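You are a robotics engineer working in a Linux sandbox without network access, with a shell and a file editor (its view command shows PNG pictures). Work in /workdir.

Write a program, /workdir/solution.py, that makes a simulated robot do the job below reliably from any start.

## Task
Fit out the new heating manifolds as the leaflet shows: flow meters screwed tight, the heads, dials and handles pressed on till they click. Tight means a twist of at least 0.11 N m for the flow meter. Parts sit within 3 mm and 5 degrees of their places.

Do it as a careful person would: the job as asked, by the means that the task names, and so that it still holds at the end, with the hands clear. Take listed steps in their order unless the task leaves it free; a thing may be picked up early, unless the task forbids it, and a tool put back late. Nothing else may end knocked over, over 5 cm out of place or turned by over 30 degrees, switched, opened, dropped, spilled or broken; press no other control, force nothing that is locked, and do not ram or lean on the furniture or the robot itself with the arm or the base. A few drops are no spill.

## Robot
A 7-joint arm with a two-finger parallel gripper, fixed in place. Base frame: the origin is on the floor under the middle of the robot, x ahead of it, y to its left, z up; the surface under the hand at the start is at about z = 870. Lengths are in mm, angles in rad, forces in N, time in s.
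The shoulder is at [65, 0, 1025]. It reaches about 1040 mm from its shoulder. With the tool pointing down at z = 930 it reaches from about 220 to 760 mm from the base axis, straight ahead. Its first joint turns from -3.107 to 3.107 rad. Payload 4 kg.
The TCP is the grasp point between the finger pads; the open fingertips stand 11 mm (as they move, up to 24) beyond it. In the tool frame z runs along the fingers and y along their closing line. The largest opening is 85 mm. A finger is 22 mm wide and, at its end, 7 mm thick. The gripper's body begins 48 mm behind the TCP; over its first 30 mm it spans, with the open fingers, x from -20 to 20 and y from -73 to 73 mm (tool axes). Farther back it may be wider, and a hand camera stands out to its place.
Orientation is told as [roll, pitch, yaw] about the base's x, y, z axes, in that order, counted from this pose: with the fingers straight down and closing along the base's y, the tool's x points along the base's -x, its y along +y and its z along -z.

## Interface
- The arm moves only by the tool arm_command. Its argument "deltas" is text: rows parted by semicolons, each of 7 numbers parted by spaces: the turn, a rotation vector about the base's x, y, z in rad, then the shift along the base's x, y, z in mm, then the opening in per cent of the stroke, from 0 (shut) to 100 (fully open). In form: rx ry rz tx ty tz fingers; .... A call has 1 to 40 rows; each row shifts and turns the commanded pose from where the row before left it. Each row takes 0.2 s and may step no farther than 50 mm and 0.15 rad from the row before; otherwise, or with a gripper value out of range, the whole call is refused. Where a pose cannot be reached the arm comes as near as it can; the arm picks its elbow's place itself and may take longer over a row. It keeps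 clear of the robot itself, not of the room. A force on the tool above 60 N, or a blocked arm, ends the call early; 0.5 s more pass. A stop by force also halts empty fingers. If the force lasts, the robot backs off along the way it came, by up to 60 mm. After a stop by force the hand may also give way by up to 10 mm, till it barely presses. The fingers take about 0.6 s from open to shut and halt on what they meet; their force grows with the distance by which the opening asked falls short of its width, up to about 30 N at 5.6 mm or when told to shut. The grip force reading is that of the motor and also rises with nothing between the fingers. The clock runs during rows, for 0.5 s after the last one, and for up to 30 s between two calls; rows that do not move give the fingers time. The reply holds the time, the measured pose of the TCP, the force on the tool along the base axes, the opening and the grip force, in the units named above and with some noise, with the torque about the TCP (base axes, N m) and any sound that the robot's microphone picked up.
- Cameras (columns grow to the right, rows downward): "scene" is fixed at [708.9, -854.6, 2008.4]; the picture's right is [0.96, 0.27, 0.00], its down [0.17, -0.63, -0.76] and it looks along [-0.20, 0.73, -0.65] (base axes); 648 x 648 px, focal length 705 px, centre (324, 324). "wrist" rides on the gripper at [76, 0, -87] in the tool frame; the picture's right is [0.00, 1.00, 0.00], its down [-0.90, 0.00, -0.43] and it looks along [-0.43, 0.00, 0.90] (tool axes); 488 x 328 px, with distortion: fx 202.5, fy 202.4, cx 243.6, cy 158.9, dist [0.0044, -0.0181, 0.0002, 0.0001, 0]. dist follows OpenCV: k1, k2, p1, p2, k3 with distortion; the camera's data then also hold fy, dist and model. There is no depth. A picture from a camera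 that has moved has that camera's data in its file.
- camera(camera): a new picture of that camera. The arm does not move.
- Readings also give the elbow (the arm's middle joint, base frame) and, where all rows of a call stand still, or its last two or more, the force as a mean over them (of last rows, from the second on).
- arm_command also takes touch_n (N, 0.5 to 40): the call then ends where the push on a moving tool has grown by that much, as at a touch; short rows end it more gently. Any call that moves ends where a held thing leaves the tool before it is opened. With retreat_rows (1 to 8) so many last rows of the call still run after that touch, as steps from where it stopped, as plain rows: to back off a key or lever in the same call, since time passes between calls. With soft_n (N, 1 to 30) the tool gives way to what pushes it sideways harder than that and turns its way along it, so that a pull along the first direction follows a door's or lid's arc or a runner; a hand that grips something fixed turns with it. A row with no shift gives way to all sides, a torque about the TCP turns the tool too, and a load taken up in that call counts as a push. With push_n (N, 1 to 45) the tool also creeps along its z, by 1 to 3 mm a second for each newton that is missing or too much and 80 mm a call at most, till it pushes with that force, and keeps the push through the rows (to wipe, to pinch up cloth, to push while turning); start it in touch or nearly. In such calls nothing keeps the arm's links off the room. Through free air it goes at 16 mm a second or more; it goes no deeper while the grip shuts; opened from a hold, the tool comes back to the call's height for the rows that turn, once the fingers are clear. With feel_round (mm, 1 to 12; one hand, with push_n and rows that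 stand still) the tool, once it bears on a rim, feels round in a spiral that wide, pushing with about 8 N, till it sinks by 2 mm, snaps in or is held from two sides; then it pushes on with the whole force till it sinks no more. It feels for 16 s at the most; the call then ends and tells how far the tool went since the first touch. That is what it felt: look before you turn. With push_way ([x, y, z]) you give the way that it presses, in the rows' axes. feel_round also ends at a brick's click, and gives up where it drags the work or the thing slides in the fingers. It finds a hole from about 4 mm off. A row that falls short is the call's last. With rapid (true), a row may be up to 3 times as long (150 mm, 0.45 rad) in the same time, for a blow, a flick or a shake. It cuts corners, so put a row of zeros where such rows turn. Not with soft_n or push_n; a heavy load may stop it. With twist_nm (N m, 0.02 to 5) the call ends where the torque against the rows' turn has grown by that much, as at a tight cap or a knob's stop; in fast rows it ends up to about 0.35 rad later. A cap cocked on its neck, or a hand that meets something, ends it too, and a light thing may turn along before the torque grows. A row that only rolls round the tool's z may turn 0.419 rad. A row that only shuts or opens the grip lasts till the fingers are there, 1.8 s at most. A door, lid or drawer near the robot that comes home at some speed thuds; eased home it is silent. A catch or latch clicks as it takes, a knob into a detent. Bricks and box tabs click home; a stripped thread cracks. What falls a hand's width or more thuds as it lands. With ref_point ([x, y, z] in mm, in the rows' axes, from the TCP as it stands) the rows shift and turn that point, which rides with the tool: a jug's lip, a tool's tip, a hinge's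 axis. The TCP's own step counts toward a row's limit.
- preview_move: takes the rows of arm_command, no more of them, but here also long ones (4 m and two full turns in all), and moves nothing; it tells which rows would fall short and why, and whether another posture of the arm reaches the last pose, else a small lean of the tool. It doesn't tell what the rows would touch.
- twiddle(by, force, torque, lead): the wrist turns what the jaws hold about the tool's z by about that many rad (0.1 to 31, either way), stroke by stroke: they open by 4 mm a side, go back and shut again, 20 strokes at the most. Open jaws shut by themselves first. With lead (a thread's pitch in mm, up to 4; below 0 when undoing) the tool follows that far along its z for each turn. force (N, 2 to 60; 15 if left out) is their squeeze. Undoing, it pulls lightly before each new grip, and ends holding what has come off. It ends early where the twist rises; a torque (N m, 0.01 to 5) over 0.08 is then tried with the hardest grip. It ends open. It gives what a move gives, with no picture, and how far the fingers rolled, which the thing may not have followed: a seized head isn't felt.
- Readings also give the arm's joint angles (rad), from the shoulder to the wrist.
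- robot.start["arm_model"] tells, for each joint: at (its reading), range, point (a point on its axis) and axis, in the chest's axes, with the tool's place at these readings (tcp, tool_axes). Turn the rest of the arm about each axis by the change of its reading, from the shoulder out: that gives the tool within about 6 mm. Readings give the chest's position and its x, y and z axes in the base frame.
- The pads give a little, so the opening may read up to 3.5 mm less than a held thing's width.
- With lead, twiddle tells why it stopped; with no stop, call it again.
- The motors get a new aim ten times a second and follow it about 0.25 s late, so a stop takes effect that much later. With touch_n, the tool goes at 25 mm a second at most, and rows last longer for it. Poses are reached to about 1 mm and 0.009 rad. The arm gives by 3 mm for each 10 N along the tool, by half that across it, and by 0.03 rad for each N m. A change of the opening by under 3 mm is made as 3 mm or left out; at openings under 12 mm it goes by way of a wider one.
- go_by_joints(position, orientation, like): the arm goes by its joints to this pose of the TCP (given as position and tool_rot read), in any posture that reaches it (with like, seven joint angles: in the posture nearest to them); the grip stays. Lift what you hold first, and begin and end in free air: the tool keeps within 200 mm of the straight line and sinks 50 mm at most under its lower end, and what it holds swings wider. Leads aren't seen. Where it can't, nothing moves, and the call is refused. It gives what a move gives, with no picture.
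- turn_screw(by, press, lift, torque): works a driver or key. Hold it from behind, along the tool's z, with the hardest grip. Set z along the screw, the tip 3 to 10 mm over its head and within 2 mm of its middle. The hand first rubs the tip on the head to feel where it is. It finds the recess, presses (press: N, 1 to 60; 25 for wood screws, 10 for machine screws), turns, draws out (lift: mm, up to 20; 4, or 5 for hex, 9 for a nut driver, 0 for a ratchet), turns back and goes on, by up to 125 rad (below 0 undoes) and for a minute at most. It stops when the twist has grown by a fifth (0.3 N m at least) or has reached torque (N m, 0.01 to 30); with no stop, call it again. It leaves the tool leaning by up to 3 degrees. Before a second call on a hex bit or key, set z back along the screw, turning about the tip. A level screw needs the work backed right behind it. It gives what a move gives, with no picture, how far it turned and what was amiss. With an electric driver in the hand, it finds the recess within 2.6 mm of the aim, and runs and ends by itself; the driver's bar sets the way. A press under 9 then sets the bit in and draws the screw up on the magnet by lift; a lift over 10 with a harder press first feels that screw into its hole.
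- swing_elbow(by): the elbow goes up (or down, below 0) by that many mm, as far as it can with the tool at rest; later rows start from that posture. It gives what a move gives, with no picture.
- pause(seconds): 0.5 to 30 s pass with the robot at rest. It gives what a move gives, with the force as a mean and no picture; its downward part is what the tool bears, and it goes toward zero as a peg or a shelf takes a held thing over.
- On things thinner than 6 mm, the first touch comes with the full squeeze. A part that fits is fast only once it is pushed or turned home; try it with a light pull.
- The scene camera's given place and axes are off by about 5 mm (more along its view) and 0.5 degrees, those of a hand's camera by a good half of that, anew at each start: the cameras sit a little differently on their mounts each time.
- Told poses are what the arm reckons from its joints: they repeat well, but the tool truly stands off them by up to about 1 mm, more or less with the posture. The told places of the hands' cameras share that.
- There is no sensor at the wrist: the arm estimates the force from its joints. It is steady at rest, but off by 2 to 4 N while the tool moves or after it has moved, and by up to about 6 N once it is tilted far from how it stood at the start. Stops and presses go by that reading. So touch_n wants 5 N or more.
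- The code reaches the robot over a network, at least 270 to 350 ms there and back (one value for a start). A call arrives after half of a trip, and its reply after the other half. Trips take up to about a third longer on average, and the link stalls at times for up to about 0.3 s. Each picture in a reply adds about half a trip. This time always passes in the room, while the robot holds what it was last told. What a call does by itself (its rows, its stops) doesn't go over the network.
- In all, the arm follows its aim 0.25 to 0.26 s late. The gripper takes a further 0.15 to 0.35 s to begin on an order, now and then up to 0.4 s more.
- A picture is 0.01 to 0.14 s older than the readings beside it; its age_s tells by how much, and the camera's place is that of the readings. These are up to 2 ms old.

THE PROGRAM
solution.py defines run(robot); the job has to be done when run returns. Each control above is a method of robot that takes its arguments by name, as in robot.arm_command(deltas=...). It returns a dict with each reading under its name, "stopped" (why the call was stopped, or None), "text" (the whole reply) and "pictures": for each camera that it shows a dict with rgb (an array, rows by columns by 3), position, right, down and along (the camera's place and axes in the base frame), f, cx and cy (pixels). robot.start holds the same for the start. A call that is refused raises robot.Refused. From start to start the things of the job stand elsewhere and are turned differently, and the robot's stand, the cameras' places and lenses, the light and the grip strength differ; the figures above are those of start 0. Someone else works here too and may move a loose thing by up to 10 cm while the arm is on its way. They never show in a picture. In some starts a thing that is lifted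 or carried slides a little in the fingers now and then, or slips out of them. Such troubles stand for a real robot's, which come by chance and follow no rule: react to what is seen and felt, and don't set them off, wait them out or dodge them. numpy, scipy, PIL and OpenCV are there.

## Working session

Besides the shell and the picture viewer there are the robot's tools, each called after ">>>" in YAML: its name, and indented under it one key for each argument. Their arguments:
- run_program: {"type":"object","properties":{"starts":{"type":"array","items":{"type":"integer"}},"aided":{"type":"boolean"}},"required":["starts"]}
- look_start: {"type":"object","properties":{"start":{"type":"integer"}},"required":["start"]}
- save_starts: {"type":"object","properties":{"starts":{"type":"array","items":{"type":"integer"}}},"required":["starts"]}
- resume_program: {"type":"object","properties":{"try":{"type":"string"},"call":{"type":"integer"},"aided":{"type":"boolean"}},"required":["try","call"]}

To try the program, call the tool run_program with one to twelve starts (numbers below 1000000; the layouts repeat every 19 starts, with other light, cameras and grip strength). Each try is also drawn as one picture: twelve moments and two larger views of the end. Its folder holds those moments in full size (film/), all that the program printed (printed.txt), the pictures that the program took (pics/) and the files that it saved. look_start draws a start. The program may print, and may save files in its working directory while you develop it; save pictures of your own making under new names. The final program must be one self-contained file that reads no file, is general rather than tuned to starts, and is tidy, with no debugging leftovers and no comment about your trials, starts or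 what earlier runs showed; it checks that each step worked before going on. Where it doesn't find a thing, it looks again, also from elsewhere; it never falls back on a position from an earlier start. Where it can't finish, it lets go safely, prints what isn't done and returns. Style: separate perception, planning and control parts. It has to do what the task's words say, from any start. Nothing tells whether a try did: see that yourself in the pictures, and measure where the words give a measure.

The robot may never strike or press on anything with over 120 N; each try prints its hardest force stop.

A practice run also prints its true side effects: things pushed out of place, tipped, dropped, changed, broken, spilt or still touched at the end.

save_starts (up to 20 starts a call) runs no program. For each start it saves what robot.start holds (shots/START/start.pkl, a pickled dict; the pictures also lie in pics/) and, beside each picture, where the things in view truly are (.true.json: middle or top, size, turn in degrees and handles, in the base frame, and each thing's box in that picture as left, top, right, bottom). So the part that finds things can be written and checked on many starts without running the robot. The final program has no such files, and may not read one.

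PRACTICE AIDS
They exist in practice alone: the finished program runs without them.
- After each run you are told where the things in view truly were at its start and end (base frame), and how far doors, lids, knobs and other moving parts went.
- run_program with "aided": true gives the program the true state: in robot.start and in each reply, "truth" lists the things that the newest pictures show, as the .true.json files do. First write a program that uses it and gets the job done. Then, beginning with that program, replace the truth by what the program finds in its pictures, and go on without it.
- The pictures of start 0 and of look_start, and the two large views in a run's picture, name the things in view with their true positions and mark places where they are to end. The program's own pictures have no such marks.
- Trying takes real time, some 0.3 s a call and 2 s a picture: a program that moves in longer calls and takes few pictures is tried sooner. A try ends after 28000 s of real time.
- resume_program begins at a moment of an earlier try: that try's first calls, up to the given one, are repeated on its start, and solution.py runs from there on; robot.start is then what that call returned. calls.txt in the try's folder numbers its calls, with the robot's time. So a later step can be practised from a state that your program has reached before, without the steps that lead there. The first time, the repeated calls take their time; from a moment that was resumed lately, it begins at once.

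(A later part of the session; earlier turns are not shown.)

View /workdir/dev/a.png

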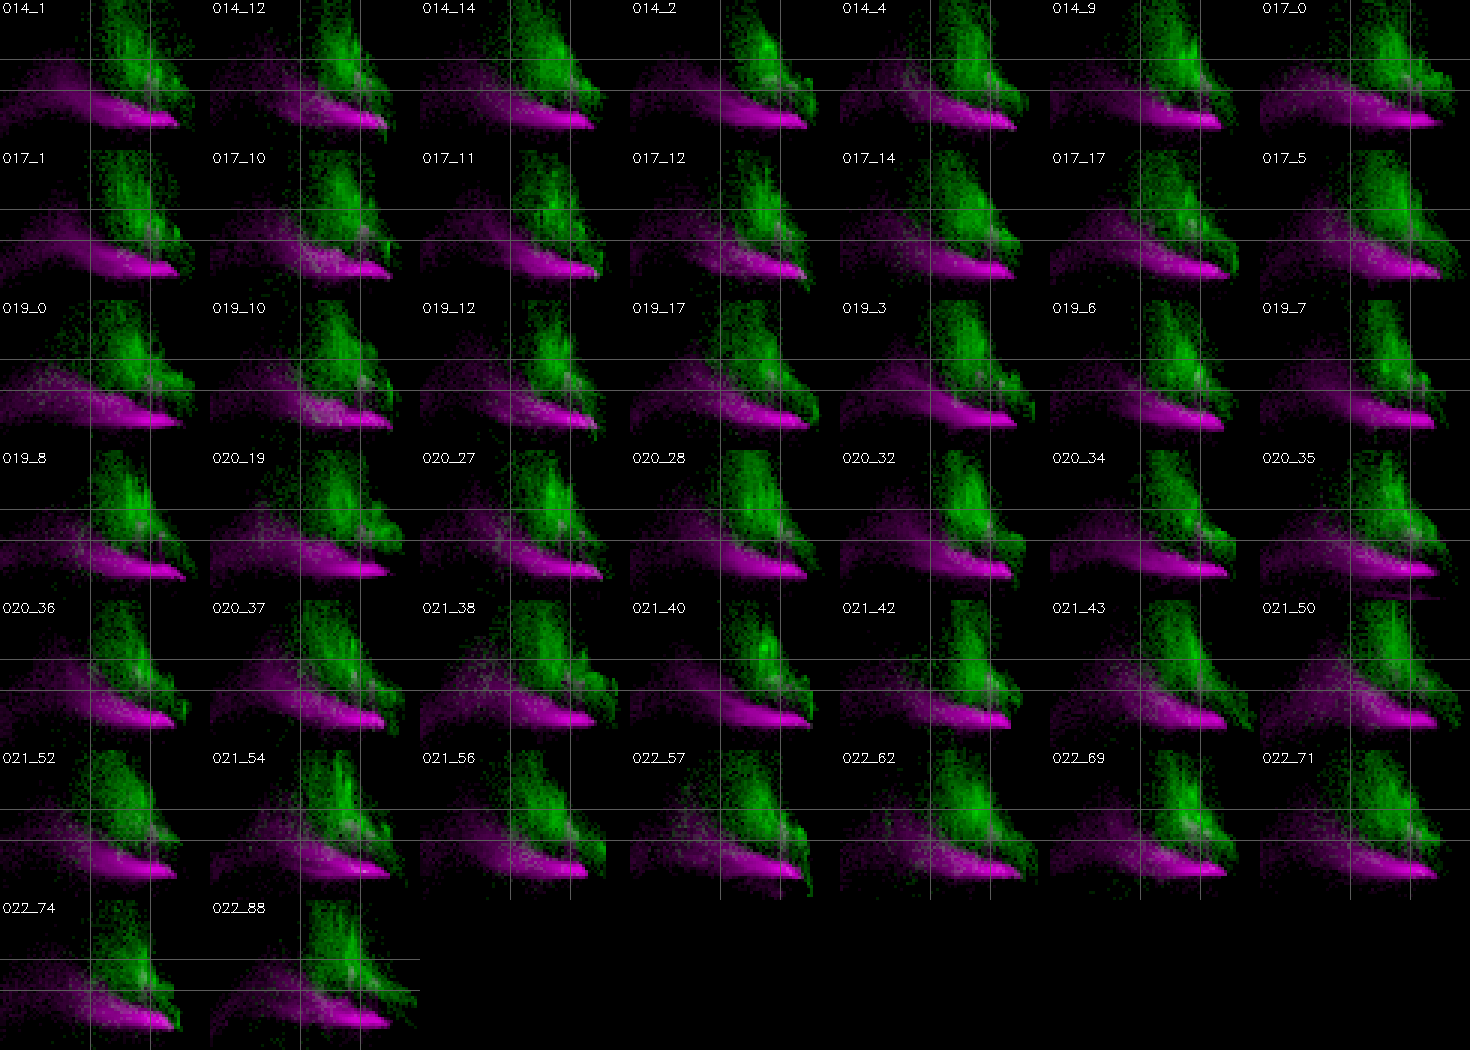

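```bash
cd /workdir/dev; wc -l src/*.py
```

```text
   293 src/a_geometry.py
   280 src/b_models.py
   178 src/c_view.py
   281 src/d_site.py
   387 src/e_parts.py
   228 src/g_motion.py
   456 src/h_grasp.py
   169 src/j_arm.py
   502 src/k_skills.py
  2774 total
```

```bash
cd /workdir/dev; cat src/a_geometry.py src/b_models.py src/c_view.py
```

```text
"""Fits out a pair of heating manifolds in the order of their leaflet.

Valve inserts and then heads go on the return bar, flow meters on the flow bar,
and last come the dials and the handles, red for flow and blue for return.
A part that does not lie ready for a grip from above is first stood up on the
bench or in the drilled block. Lengths are in mm, angles in rad, forces in N.

Parts of the program: geometry, models, perception, planning, control, the job.
"""
import itertools
from contextlib import suppress
from dataclasses import dataclass, field, replace
from functools import cached_property, lru_cache

import cv2
import numpy as np
from scipy import ndimage
from scipy.linalg import block_diag
from scipy.optimize import least_squares
from scipy.spatial.transform import Rotation

# =============================================================================
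# Geometry
# =============================================================================

X, Y, Z = np.eye(3)


def norm(v):
    return np.linalg.norm(v, axis=-1)


def unit(v):
    return v / np.maximum(norm(v), 1e-9)[..., None]


def wrap(angle):
    return (angle + np.pi) % (2 * np.pi) - np.pi


def circle(count):
    return np.arange(count) * 2 * np.pi / count


def heading(angle):
    """Level unit vectors at these angles from the x axis."""
    return np.stack([np.cos(angle), np.sin(angle), np.zeros_like(angle)], -1)


def pose(position=(0, 0, 0), rotation=np.eye(3)):
    """A 4 x 4 pose, or a stack of them."""
    position = np.asarray(position, float)
    shape = np.broadcast_shapes(position.shape[:-1], rotation.shape[:-2])
    result = np.zeros(shape + (4, 4))
    result[..., :3, :3], result[..., :3, 3], result[..., 3, 3] = rotation, position, 1
    return result


def rotation_by(vector):
    vector = np.asarray(vector, float)
    return Rotation.from_rotvec(vector.reshape(-1, 3)).as_matrix().reshape(vector.shape + (3,))


def turn(axis, angle):
    """The pose that turns about an axis through the origin."""
    return pose(rotation=rotation_by(np.multiply.outer(angle, axis)))


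def frame(z_axis, x_hint):
    """The rotation with this z axis and its x axis nearest to the hint."""
    z_axis = unit(np.asarray(z_axis, float))
    y_axis = unit(np.cross(z_axis, x_hint))
    return np.stack(np.broadcast_arrays(np.cross(y_axis, z_axis), y_axis, z_axis), -1)


def inverse(T):
    back = np.swapaxes(T[..., :3, :3], -1, -2)
    return pose(-(back @ T[..., :3, 3:])[..., 0], back)


def apply(T, points):
    """Points (n x 3, or a single one) moved by a pose or by each pose of a stack."""
    points = np.asarray(points, float)
    if points.ndim == 1:
        return T[..., :3, :3] @ points + T[..., :3, 3]
    return points @ np.swapaxes(T[..., :3, :3], -1, -2) + T[..., None, :3, 3]


def shifted(T, offset):
    return pose(T[..., :3, 3] + offset, T[..., :3, :3])


def nudged(T, step, pivot=(0, 0, 0)):
    """A pose shifted by step[:3] and turned by step[3:] about its own point `pivot`."""
    rotation = rotation_by(step[..., 3:]) @ T[..., :3, :3]
    return pose(apply(T, pivot) + step[..., :3] - rotation @ np.asarray(pivot, float), rotation)


def turn_between(a, b):
    """The rotation vector, in base axes, that takes pose a to pose b."""
    change = b[..., :3, :3] @ np.swapaxes(a[..., :3, :3], -1, -2)
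    return Rotation.from_matrix(change.reshape(-1, 3, 3)).as_rotvec().reshape(change.shape[:-1])


def yaw_of(T):
    return np.arctan2(T[1, 0], T[0, 0])


def angle_between(a, b):
    return np.arccos(np.clip(np.sum(unit(a) * unit(b), -1), -1, 1))


@dataclass(frozen=True, eq=False)
class Solid:
    """A box, or a cylinder along its own z axis. The bevels round off its lower and upper edges."""
    pose: np.ndarray
    half: np.ndarray
    round: bool = False
    colour: str = ''
    bevels: tuple = (0, 0)

    def moved(self, T):
        return Solid(T @ self.pose, self.half, self.round, self.colour, self.bevels)

    def rounded(self, *bevels):
        return replace(self, bevels=bevels)

    @cached_property
    def bounds(self):
        """The lowest and the highest corner of an upright box round the solid."""
        return self.pose[:3, 3] + np.outer((-1, 1), np.abs(self.pose[:3, :3]) @ self.half)

    def local(self, points):
        return (points - self.pose[:3, 3]) @ self.pose[:3, :3]

    def distance(self, points):
        """Signed distance of points from the surface."""
        p = np.abs(self.local(points))
        if self.round:
            gaps = [np.hypot(p[..., 0], p[..., 1]) - self.half[0], p[..., 2] - self.half[2]]
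        else:
            gaps = [p[..., i] - self.half[i] for i in range(3)]
        outside = np.sqrt(sum(np.maximum(gap, 0) ** 2 for gap in gaps))
        return outside + np.minimum(np.maximum.reduce(gaps), 0)

    def entry(self, eye, rays):
        """How far along each unit ray from the eye the solid begins; infinite for a miss."""
        start, rays = self.local(eye), rays @ self.pose[:3, :3] + 1e-9
        low, high = (-self.half - start) / rays, (self.half - start) / rays
        enter, leave = np.minimum(low, high), np.maximum(low, high)
        if self.round:
            spread = rays[..., 0] ** 2 + rays[..., 1] ** 2
            middle = -(rays[..., :2] @ start[:2]) / spread
            square = middle ** 2 - (start[:2] @ start[:2] - self.half[0] ** 2) / spread
            chord = np.sqrt(np.maximum(square, 0))
            enter[..., 0] = enter[..., 1] = middle - chord
            leave[..., 0] = leave[..., 1] = middle + chord
        enter = np.maximum(np.maximum(enter[..., 0], enter[..., 1]), enter[..., 2])
        leave = np.minimum(np.minimum(leave[..., 0], leave[..., 1]), leave[..., 2])
        return np.where((enter < leave) & (enter > 0), enter, np.inf)

    def edges(self, eye, spacing=2.0):
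        """Points on the lines that may show as edges from the eye.

        Also returns their tangents, and how the bevels seem to shift them.
        """
        def line(middle, axis):
            length = self.half @ axis
            count = max(1, int(2 * length / spacing))
            steps = (np.arange(count) + 0.5) / count * 2 - 1
            return middle + np.outer(steps * length, axis), np.tile(axis, (count, 1))

        if self.round:
            radius, (x, y, _) = self.half[0], self.local(eye)
            angles = circle(max(8, int(2 * np.pi * radius / spacing)))
            lines = [(heading(angles) * radius + Z * end * self.half[2], heading(angles + np.pi / 2))
                     for end in (-1, 1)]
            graze = np.arccos(radius / max(np.hypot(x, y), radius))
            lines += [line(heading(np.arctan2(y, x) + side * graze) * radius, Z) for side in (-1, 1)]
        else:
            lines = [line((a * u + b * v) * self.half, axis)
                     for u, v, axis in ((X, Y, Z), (Y, Z, X), (Z, X, Y))
                     for a, b in itertools.product((-1, 1), repeat=2)]
        points, tangents = map(np.vstack, zip(*lines))
        corners = np.sign(points) * (1 - np.abs(tangents))
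        if self.round:
            corners[:, :2] = unit(points[:, :2])
        across = unit(np.cross(tangents, points - self.local(eye)))
        jut = np.sum(corners * across, 1)
        insets = np.where(points[:, 2] > 0, *self.bevels[::-1]) * (np.clip(jut, -1, 1) - jut)
        axes = self.pose[:3, :3].T
        return apply(self.pose, points), tangents @ axes, insets[:, None] * across @ axes

    def patches(self, spacing):
        """Middles of small patches that tile the surface, with their normals times their areas."""
        def cells(half):
            count = max(1, round(2 * half / spacing))
            return ((np.arange(count) + 0.5) / count * 2 - 1) * half

        tiles = []
        if self.round:
            radius, length = self.half[0], self.half[2]
            ring = heading(circle(max(8, round(2 * np.pi * radius / spacing))))
            area = 4 * np.pi * radius * length / len(ring) / len(cells(length))
            tiles += [(ring * radius + Z * z, ring * area) for z in cells(length)]
            radii = cells(radius / 2) + radius / 2
            for r, end in itertools.product(radii, (-Z, Z)):
                ring = heading(circle(max(4, round(2 * np.pi * r / spacing))))
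                area = 2 * np.pi * r * radius / len(radii) / len(ring)
                tiles.append((ring * r + end * length, ring * 0 + end * area))
        else:
            for (u, v, w), end in itertools.product(((X, Y, Z), (Y, Z, X), (Z, X, Y)), (-1, 1)):
                face = np.array([a * u + b * v for a in cells(self.half @ u) for b in cells(self.half @ v)])
                area = 4 * (self.half @ u) * (self.half @ v) / len(face)
                tiles.append((face + end * w * self.half, face * 0 + end * w * area))
        points, normals = map(np.vstack, zip(*tiles))
        return apply(self.pose, points), normals @ self.pose[:3, :3].T

    def outline(self):
        """Points whose convex hull is the solid."""
        if self.round:
            rim = heading(circle(24)) * self.half[0]
            points = np.vstack([rim - Z * self.half[2], rim + Z * self.half[2]])
        else:
            points = np.array(list(itertools.product((-1, 1), repeat=3))) * self.half
        return apply(self.pose, points)

    def skin(self, spacing):
        """Points all over the surface, edges included."""
        def steps(half):
            return np.linspace(-half, half, int(np.ceil(2 * half / spacing)) + 1)

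        if self.round:
            radius, length = self.half[0], self.half[2]
            rim = heading(circle(max(8, int(2 * np.pi * radius / spacing)))) * radius
            disc = np.array([[x, y, 0] for x in steps(radius) for y in steps(radius)] + [[0, 0, 0]])
            disc = disc[norm(disc) < radius - 1]
            points = np.vstack([rim + Z * z for z in steps(length)]
                               + [disc + Z * length, disc - Z * length])
        else:
            points = np.array(list(itertools.product(*map(steps, self.half))))
            points = points[np.isclose(np.abs(points), self.half).any(1)]
        return apply(self.pose, points)


def box(x, y, z, colour=''):
    """A box between the limits given for each axis."""
    limits = np.array([x, y, z], float)
    return Solid(pose(limits.mean(1)), np.abs(limits[:, 1] - limits[:, 0]) / 2, False, colour)


def rod(start, end, diameter, colour=''):
    start, end = np.array(start, float), np.array(end, float)
    axes = frame(end - start, Y if abs(unit(end - start)[0]) > 0.9 else X)
    half = np.array([diameter, diameter, norm(end - start)]) / 2
    return Solid(pose((start + end) / 2, axes), half, True, colour)


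def post(diameter, bottom, top, colour='', at=(0, 0)):
    return rod((*at, bottom), (*at, top), diameter, colour)


def moved(solids, T):
    return [solid.moved(T) for solid in solids]


def clearance(solids, points, reach=60.0):
    """Distance of each point from the nearest solid, up to `reach`."""
    flat = points.reshape(-1, 3)
    result = np.full(len(flat), reach)
    if len(flat) and solids:
        x, y, z = columns = flat.T.copy()
        lows, highs = np.stack([solid.bounds for solid in solids], 1) + [[[-reach]], [[reach]]]
        for i in np.flatnonzero(np.all((lows < columns.max(1)) & (highs > columns.min(1)), 1)):
            low, high = lows[i], highs[i]
            near = np.flatnonzero((z < high[2]) & (x > low[0]) & (x < high[0]) & (y > low[1]) & (y < high[1]))
            if len(near):
                result[near] = np.minimum(result[near], solids[i].distance(flat[near]))
    return result.reshape(points.shape[:-1])


def cast(solids, eye, rays):
    """The distance to, and the number of, the first solid along each ray (-1 for none)."""
    entries = np.array([np.full(rays.shape[:-1], np.inf)] + [s.entry(eye, rays) for s in solids])
    return entries.min(0), entries.argmin(0) - 1


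def hidden(solids, eye, points, slack=0.5):
    """Which points cannot be seen from the eye."""
    sight = np.linspace(points.mean(0), eye, 24)
    slop = norm(points - sight[0]).max() + norm(sight[1] - sight[0])
    solids = [solid for solid in solids if solid.distance(sight).min() < slop]
    return cast(solids, eye, unit(points - eye))[0] < norm(points - eye) - slack


# =============================================================================
# Models
# =============================================================================

# --- The manifolds. Their frame lies on the bench midway between the dial
# --- pockets; x points from the flow bar to the return bar, y to the ball valves.

BAR = 42.0
FLOW_PORTS = [np.array([-BAR, -58.0 - 50 * i, 76.0]) for i in range(4)]
RETURN_PORTS = [np.array([BAR, -83.0 - 50 * i, 74.0]) for i in range(4)]
POCKETS = {'red': np.array([-BAR, 0.0, 76.0]), 'blue': np.array([BAR, 0.0, 76.0])}
SPINDLES = {'red': np.array([-BAR, 65.0, 76.0]), 'blue': np.array([BAR, 65.0, 76.0])}
PLATE = box((-86, 86), (-305, 106), (0, 12), 'dark')
BRACKETS = [box((-62, 62), span, (12, 22), 'steel') for span in ((-42, -17), (-270, -245))]


def manifold_solids():
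    solids = [PLATE, *BRACKETS]
    for x in (-BAR, BAR):
        solids += [box((x - 16, x + 16), (-271, 26), (22, 54), 'steel'),
                   rod((x, -285, 38), (x, -271, 38), 31, 'brass'),
                   rod((x, 26, 38), (x, 41, 38), 35, 'brass'),
                   rod((x, 41, 38), (x, 89, 38), 28, 'brass'),
                   rod((x, 89, 38), (x, 103, 38), 35, 'brass'),
                   post(18, 54, 76, 'brass', (x, 0)),
                   post(20, 50, 66, 'brass', (x, 65)),
                   box((x - 3, x + 3), (60, 70), (66, 76), 'steel')]
    for x, y, top in FLOW_PORTS + RETURN_PORTS:
        solids += [post(28, 54, top, 'brass', (x, y)),
                   rod((x - 41, y, 38), (x - 25, y, 38), 21, 'brass'),
                   rod((x - 25, y, 38), (x - 16, y, 38), 26, 'brass')]
    return solids + [post(34, 54, 62, 'steel', port[:2]) for port in RETURN_PORTS]


MANIFOLD = manifold_solids()

# --- The drilled block. Its frame lies on the bench under the first row of holes.

BLOCK = box((-83, 83), (-22, 156), (0, 26), 'wood')
HOLES = ([(np.array([x, y, 26.0]), 16.6) for y in (0, 60) for x in (-69, -23, 23, 69)]
         + [(np.array([x, 130, 26.0]), 8.6) for x in (-45, 45)])

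# --- The bench. Its frame lies on the front edge, with x across the top.

BENCH_LEVEL = 870.0
BENCH_TOP = box((0, 900), (-2000, 2000), (-60, 0), 'wood')
BENCH_DEPTH = 376.0     # as far as the knobs of the drawers at its back
DRAWERS = box((BENCH_DEPTH + 33, 900), (-2000, 2000), (0, 900), 'any')


def knobs(span, rows=((15, 43), (97, 260))):
    """What the drawers' knobs may take up along this span of the bench."""
    return [box((BENCH_DEPTH, BENCH_DEPTH + 35), span, heights, 'any') for heights in rows]


# --- The parts. A part's z runs up from the end that goes on the manifold.


@dataclass(frozen=True, eq=False)
class Waist:
    """A stretch of a part that the pads can take between them."""
< truncated lines 357-414 >
...solid.patches(6.0)
            bare = clearance(self.solids, points + 0.05 * unit(normals)) > 0
            if solid.colour in PAINTS:
                tiles.append((points[bare], normals[bare], [PAINTS.index(solid.colour)] * bare.sum()))
        points, normals, paints = map(np.concatenate, zip(*tiles))
        return points, normals, paints.astype(int)


PAINTS = ('red', 'blue', 'white', 'brass')

INSERT = Kind('valve insert',
              [post(15.5, 0, 14.5, 'brass').rounded(1.2, 0), post(22, 14.5, 30.7, 'brass').rounded(1, 1.6),
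               post(4, 30.7, 36, 'steel')],
              signs=('brass',), middle=20, tilts=(0, 79), waists=(Waist(22, 15, 30),),
              tips=17.5, slant=0.55, shoulder=14.5)
HEAD = Kind('valve head',
            [post(40.2, 0, 6.2, 'white').rounded(1.8, 0), post(40.2, 6.2, 10.7, 'blue'),
             post(40.2, 10.7, 50.2, 'white').rounded(0, 5.5), post(15.7, 50.2, 53, 'blue'),
             post(30, -0.1, 1, 'dark')],
            signs=('white',), middle=25, tilts=(90, 0, 170), waists=(Waist(40, 1, 47),), tips=20,
            proud=4.5, rim=20)
METER = Kind('flow meter',
             [post(15, 0, 13, 'brass').rounded(2, 0), post(27, 13, 31.6, 'red').rounded(0.5, 2.7),
              post(17.3, 31.6, 66, 'white').rounded(0, 3.1)],
             signs=('red',), middle=24, tilts=(98.5, 0, 180),
             waists=(Waist(27, 13, 31), Waist(17, 33, 63, cost=0.8)),
             tips=22, shoulder=13, proud=4.4, rim=10.5)
DIALS = {colour: Kind(f'{colour} dial',
                      [post(7.3, 0, 16.2, 'brass'), post(40, 16.2, 32, colour).rounded(0.5, 2.6),
                       post(34.8, 32, 32.3, 'white')],
                      signs=(colour, 'white'), middle=24, tilts=(0, 46, 90, 180),
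                      waists=(Waist(40, 16, 32), Waist(7.5, 0, 15, cost=2.0)),
                      tips=19, shoulder=16, proud=4.8, rim=13)
         for colour in ('blue', 'red')}
HANDLES = {colour: Kind(f'{colour} handle',
                        [box((-11, 11), (-8, 8), (0, 16), colour).rounded(1.8, 1.8),
                         box((-27, 27), (-3.2, 3.2), (11.8, 28), colour).rounded(3.2, 3.2)],
                        signs=(colour,), middle=16, tilts=(90, 0, 180),
                        waists=(Waist(16, 0, 16, (0, 1, 0), flat=20), Waist(54, 12, 28, flat=6),
                                Waist(22, 0, 11, flat=14)),
                        tips=4, proud=5, rim=10)
           for colour in ('blue', 'red')}
STOCK = {INSERT: 4, HEAD: 4, METER: 4, **dict.fromkeys([*DIALS.values(), *HANDLES.values()], 1)}


@dataclass(eq=False)
class Part:
    kind: Kind
    pose: np.ndarray
    merit: float = 0.0
    fitted: bool = False
    setbacks: int = 0
    tried: list = field(default_factory=list)       # poses of the tool in which it has been gone for
    history: list = field(default_factory=list)     # poses from which it has been taken

    @property
    def solids(self):
        return moved(self.kind.solids, self.pose)

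    @property
    def middle(self):
        return apply(self.pose, self.kind.pivot)

    @property
    def tilt(self):
        return angle_between(self.pose[:3, 2], Z)

    def near(self, other):
        return norm(self.middle - other.middle) < 5 and angle_between(self.pose[:3, 2], other.pose[:3, 2]) < 0.3


@dataclass(eq=False)
class Seat:
    """A place on the manifolds. `base` is the seat that has to be filled before it."""
    kind: Kind
    pose: np.ndarray
    base: 'Seat' = None
    part: Part = None
    visited: bool = False

    @property
    def vacant(self):
        return self.part is None and (self.base is None or self.base.part is not None)

    @property
    def perch(self):
        return shifted(self.pose, Z * self.kind.proud)


def seats_on(manifold):
    """All seats, in the order of the leaflet."""
    inserts = [Seat(INSERT, manifold @ pose(port - Z * INSERT.shoulder)) for port in RETURN_PORTS]
    heads = [Seat(HEAD, manifold @ pose(port - Z * 6), base) for port, base in zip(RETURN_PORTS, inserts)]
    meters = [Seat(METER, manifold @ pose(port - Z * 12)) for port in FLOW_PORTS]
    dials = [Seat(kind, manifold @ pose(POCKETS[colour] - Z * kind.shoulder))
             for colour, kind in DIALS.items()]
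    handles = [Seat(kind, manifold @ pose(SPINDLES[colour] - Z * 10) @ turn(Z, np.pi / 2))
               for colour, kind in HANDLES.items()]
    return inserts + heads + meters + dials + handles


# --- The mast on the robot's stand, in the base frame.

MAST = post(90, 740, 1600, at=(-65, 170))
MAST_HEAD = np.array([-30.0, 185, 1500])

# --- The hand, in the tool frame.

STROKE = 85.0
PAD_WIDTH, PAD_LENGTH = 22.0, 37.5
CAMERA_MOUNT = pose((76, 0, -87), frame((-0.43, 0, 0.903), Y))


def fingertip(opening):
    """How far the fingertips stand beyond the TCP at this opening."""
    return np.sqrt(57.5 ** 2 - (opening / 2 - 5.7) ** 2) - 33.0


def link(a, b, width, depth):
    """A bar of the finger linkage between two joints given as (y, z)."""
    a, b = np.array([0, *a], float), np.array([0, *b], float)
    half = np.array([depth, width, norm(b - a) + 0.7 * width]) / 2
    return Solid(pose((a + b) / 2, frame(b - a, X)), half)


def finger_solids(opening):
    """Pads first, then what carries them."""
    face, tip = opening / 2, fingertip(opening)
    knuckle = (62.0, -70 - 0.22 * opening)
    pad = [box((-11, 11), (face, face + 7.5), (tip - PAD_LENGTH, tip)),
           box((-7.5, 7.5), (face + 7.5, face + 13), (tip - PAD_LENGTH, tip - 6))]
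    linkage = [box((-14, 14), (face + 1, face + 15), (tip - 51, tip - PAD_LENGTH)),
               link((face + 8, tip - 46), (face + 25.7, tip - 52), 13, 28),
               link((face + 25.7, tip - 51), knuckle, 14, 28),
               link((13, -77.5), (face + 7.5, tip - 45), 12, 39)]
    other = turn(Z, np.pi)
    return pad + moved(pad, other), linkage + moved(linkage, other)


HAND_BODY = [box((-16, 16), (-19, 19), (-70, -50)),
             box((-20, 20), (-62, 62), (-100, -66)),
             post(77, -250, -103),
             box((-57, -33), (-18, 18), (-123, -85)),
             Solid(CAMERA_MOUNT @ pose((0, 0, -12)), np.array([16.0, 14, 13])),
             link((0, 0), (0, 38), 12, 10).moved(pose((34, 0, -124), frame((0.91, 0, 0.42), Y))),
             box((30, 79), (-52, 52), (-177, -146))]


def hand_solids(opening):
    pads, linkage = finger_solids(opening)
    return pads + linkage + HAND_BODY


@lru_cache(maxsize=None)
def hand_points(opening, coarse=False):
    """Points on the hand at an opening in whole mm, and the berth that each should be given."""
    spacings = (14, 30, 35) if coarse else (4, 7.5, 16)
    groups = [np.vstack([solid.skin(spacing) for solid in solids])
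              for solids, spacing in zip((*finger_solids(opening), HAND_BODY), spacings)]
    return np.vstack(groups), np.repeat((0.0, 1.0, 6.0), [len(group) for group in groups])


# =============================================================================
# Perception: pictures
# =============================================================================

def ramp(value, low, high):
    return np.clip((value - low) / (high - low), 0, 1)


def peak(before, at, after):
    """Where, from the middle one, the parabola through three values has its top."""
    return np.clip(0.5 * (after - before) / np.maximum(2 * at - before - after, 1e-9), -0.5, 0.5)


@dataclass(frozen=True)
class Lens:
    """Takes points in a camera's own frame to pixels, and pixels to rays."""
    focal: tuple
    centre: tuple
    distortion: tuple
    size: tuple

    def bend(self, flat):
        k1, k2, p1, p2, k3 = self.distortion
        x, y = flat[..., 0], flat[..., 1]
        r = np.minimum(x * x + y * y, 2.5)
        gain = 1 + r * (k1 + r * (k2 + r * k3))
        return np.stack([x * gain + 2 * p1 * x * y + p2 * (r + 2 * x * x),
                         y * gain + p1 * (r + 2 * y * y) + 2 * p2 * x * y], -1)

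    def project(self, points):
        flat = points[..., :2] / np.maximum(points[..., 2:], 1.0)
        return self.bend(np.clip(flat, -4, 4)) * self.focal + self.centre

    def rays(self, pixels):
        seen = (np.asarray(pixels, float) - self.centre) / self.focal
        flat = seen.copy()
        for _ in range(5):
            flat += seen - self.bend(flat)
        return unit(np.concatenate([flat, np.ones_like(flat[..., :1])], -1))


@lru_cache(maxsize=2)
def all_rays(lens):
    return lens.rays(np.dstack(np.meshgrid(*map(np.arange, lens.size[::-1]))))


# How much a pixel looks like a material (0 to 1), from its redness, yellowness and
# brightness against the wood. The last one serves to find holes.
LOOKS = {
    'red': lambda red, yellow, light: ramp(red - 0.5 * yellow, 0.3, 0.65),
    'blue': lambda red, yellow, light: ramp(-red - yellow, 0.58, 0.88),
    'white': lambda red, yellow, light: (
        ramp(-yellow - 0.5 * red, 0.08, 0.2) * ramp(-red - yellow, 0.75, 0.55) * ramp(red, 0.2, 0.05)
        * (ramp(light, -1.6, -1.1) + ramp(light, -0.9, -0.5)) / 2),
    'brass': lambda red, yellow, light: ramp(yellow, 0.18, 0.42) * ramp(red - 0.5 * yellow, 0.45, 0.2),
    'dark': lambda red, yellow, light: ramp(light, -0.5, -1.0) * ramp(yellow, 0.0, -0.15),
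    'shade': lambda red, yellow, light: (
        ramp(light, -0.5, -0.9) * ramp(yellow, 0.0, -0.12) * ramp(red, 0.25, 0.1)
        * (0.6 + 0.4 * ramp(light, -1.9, -1.5))),
    'gloom': lambda red, yellow, light: 0.7 * ramp(light, -1.1, -1.6),
    'wood': lambda red, yellow, light: ramp(np.abs(yellow), 0.2, 0.1) * ramp(np.abs(red), 0.18, 0.1),
    'rosy': lambda red, yellow, light: np.clip(red - 0.3 * yellow, -0.01, 0.15) * (red < 0.35),
    'hollow': lambda red, yellow, light: ramp(
        cv2.medianBlur(np.uint8(light * 50 + 180), 31) / np.float32(50) - 3.6 - light, 0.3, 0.9),
    'light': lambda red, yellow, light: np.maximum(light, -1.2)}


class View:
    """A picture with its camera. The tool's pose and the opening are given for the hand's camera."""

    def __init__(self, picture, tool=None, opening=None, correction=np.eye(4)):
        self.rgb = np.asarray(picture['rgb'])
        axes = np.array([picture['right'], picture['down'], picture['along']], float).T
        self.told = pose(picture['position'], Rotation.from_matrix(axes).as_matrix())
        self.lens = Lens((picture['f'], picture.get('fy', picture['f'])), (picture['cx'], picture['cy']),
                         tuple(picture.get('dist', np.zeros(5))), self.rgb.shape[:2])
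        self.tool, self.opening = tool, opening
        self.layers = {}
        self.correct(correction)

    def correct(self, correction):
        """Allows for the way in which the camera really sits on its mount."""
        self.pose = self.told @ correction
        self.eye = self.pose[:3, 3]

    def project(self, points, camera=None):
        camera = self.pose if camera is None else camera
        return self.lens.project((points - camera[:3, 3]) @ camera[:3, :3])

    def rays(self, pixels):
        return self.lens.rays(pixels) @ self.pose[:3, :3].T

    def scale(self, points):
        """Pixels per mm at these points."""
        return self.lens.focal[0] / np.maximum((points - self.eye) @ self.pose[:3, 2], 1.0)

    @staticmethod
    def read(image, pixels):
        """Interpolated values of an image; zero outside of it."""
        flat = pixels.reshape(-1, 2).astype(np.float32)
        padded = np.pad(flat, ((0, -len(flat) % 512 if len(flat) else 512), (0, 0)))
        values = cv2.remap(image, padded.reshape(-1, 512, 2), None, cv2.INTER_LINEAR)
        values = values.reshape((-1,) + image.shape[2:])[:len(flat)]
        return values.reshape(pixels.shape[:-1] + image.shape[2:])

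    def render(self, solids):
        """For each pixel, the distance to and the number of the solid seen (-1 for none)."""
        size = self.lens.size
        depth, number = np.full(size, np.inf, np.float32), np.full(size, -1)
        for i, solid in enumerate(moved(solids, inverse(self.pose))):
            points = solid.outline()
            ahead = points[:, 2] > 5
            if ahead.any():
                pixels = self.lens.project(points) if ahead.all() else np.array([(0, 0), size[::-1]])
                left, top = np.maximum(pixels.min(0) - 2, 0).astype(int)
                right, bottom = np.maximum(pixels.max(0) + 3, 0).astype(int)
                window = np.s_[top:bottom, left:right]
                entry = solid.entry(np.zeros(3), all_rays(self.lens)[window])
                number[window][entry < depth[window]] = i
                depth[window] = np.minimum(depth[window], entry)
        return depth, number

    @cached_property
    def hand(self):
        """The solids of the hand that can get into the picture."""
        if self.tool is None:
            return []
        pads, linkage = finger_solids(self.opening)
        return moved(pads + linkage + HAND_BODY[:2], self.tool)

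    @cached_property
    def open_sight(self):
        """One where the hand leaves the view free."""
        sight = np.ones(self.lens.size, np.uint8)
        for solid in self.hand:
            hull = cv2.convexHull(np.round(self.project(solid.outline())).astype(np.int32))
            cv2.fillConvexPoly(sight, hull, 0)
        return cv2.erode(sight, np.ones((5, 5)), borderValue=0)

    @cached_property
    def smooth(self):
        return cv2.GaussianBlur(self.rgb.astype(np.float32), (0, 0), 0.6)

    def tints(self):
        """Redness, yellowness and brightness as log ratios, counted from those of the wood."""
        red, green, blue = np.log(self.smooth + 4).transpose(2, 0, 1)
        tints = np.stack([red - green, green - blue, red])
        wood = (np.abs(tints[0] - 0.28) < 0.2) & (np.abs(tints[1] - 0.38) < 0.22) & (red > 4)
        usual = np.median(tints[:, wood], 1) if wood.mean() > 0.03 else np.array([0.2, 0.3, 4.9])
        return tints - usual.astype(np.float32)[:, None, None]

    def layer(self, name):
        if name not in self.layers:
            if name == 'gleam':
                layer = np.log(np.clip(self.smooth[..., 0] - self.smooth[..., 2], 15, 110))
            else:
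                layer = LOOKS[name](*self.tints())
            self.layers[name] = layer.astype(np.float32)
        return self.layers[name]

    @cached_property
    def paints(self):
        tints = self.tints()
        shares = {paint: LOOKS[paint](*tints) for paint in PAINTS}
        shares['white'] = np.maximum(shares['white'], ramp(self.smooth.min(-1), 200, 225))
        return np.dstack(list(shares.values())).astype(np.float32)


def mosaic(views, name, points):
    """The mean of a layer at points in space, and in how many pictures each point is."""
    total, count = 0, 0.0
    for view in views:
        pixels = view.project(points)
        sight = view.read(view.open_sight, pixels)
        total, count = total + sight * view.read(view.layer(name), pixels), count + sight
    return (total / (count + 0.3)).astype(np.float32), count
```

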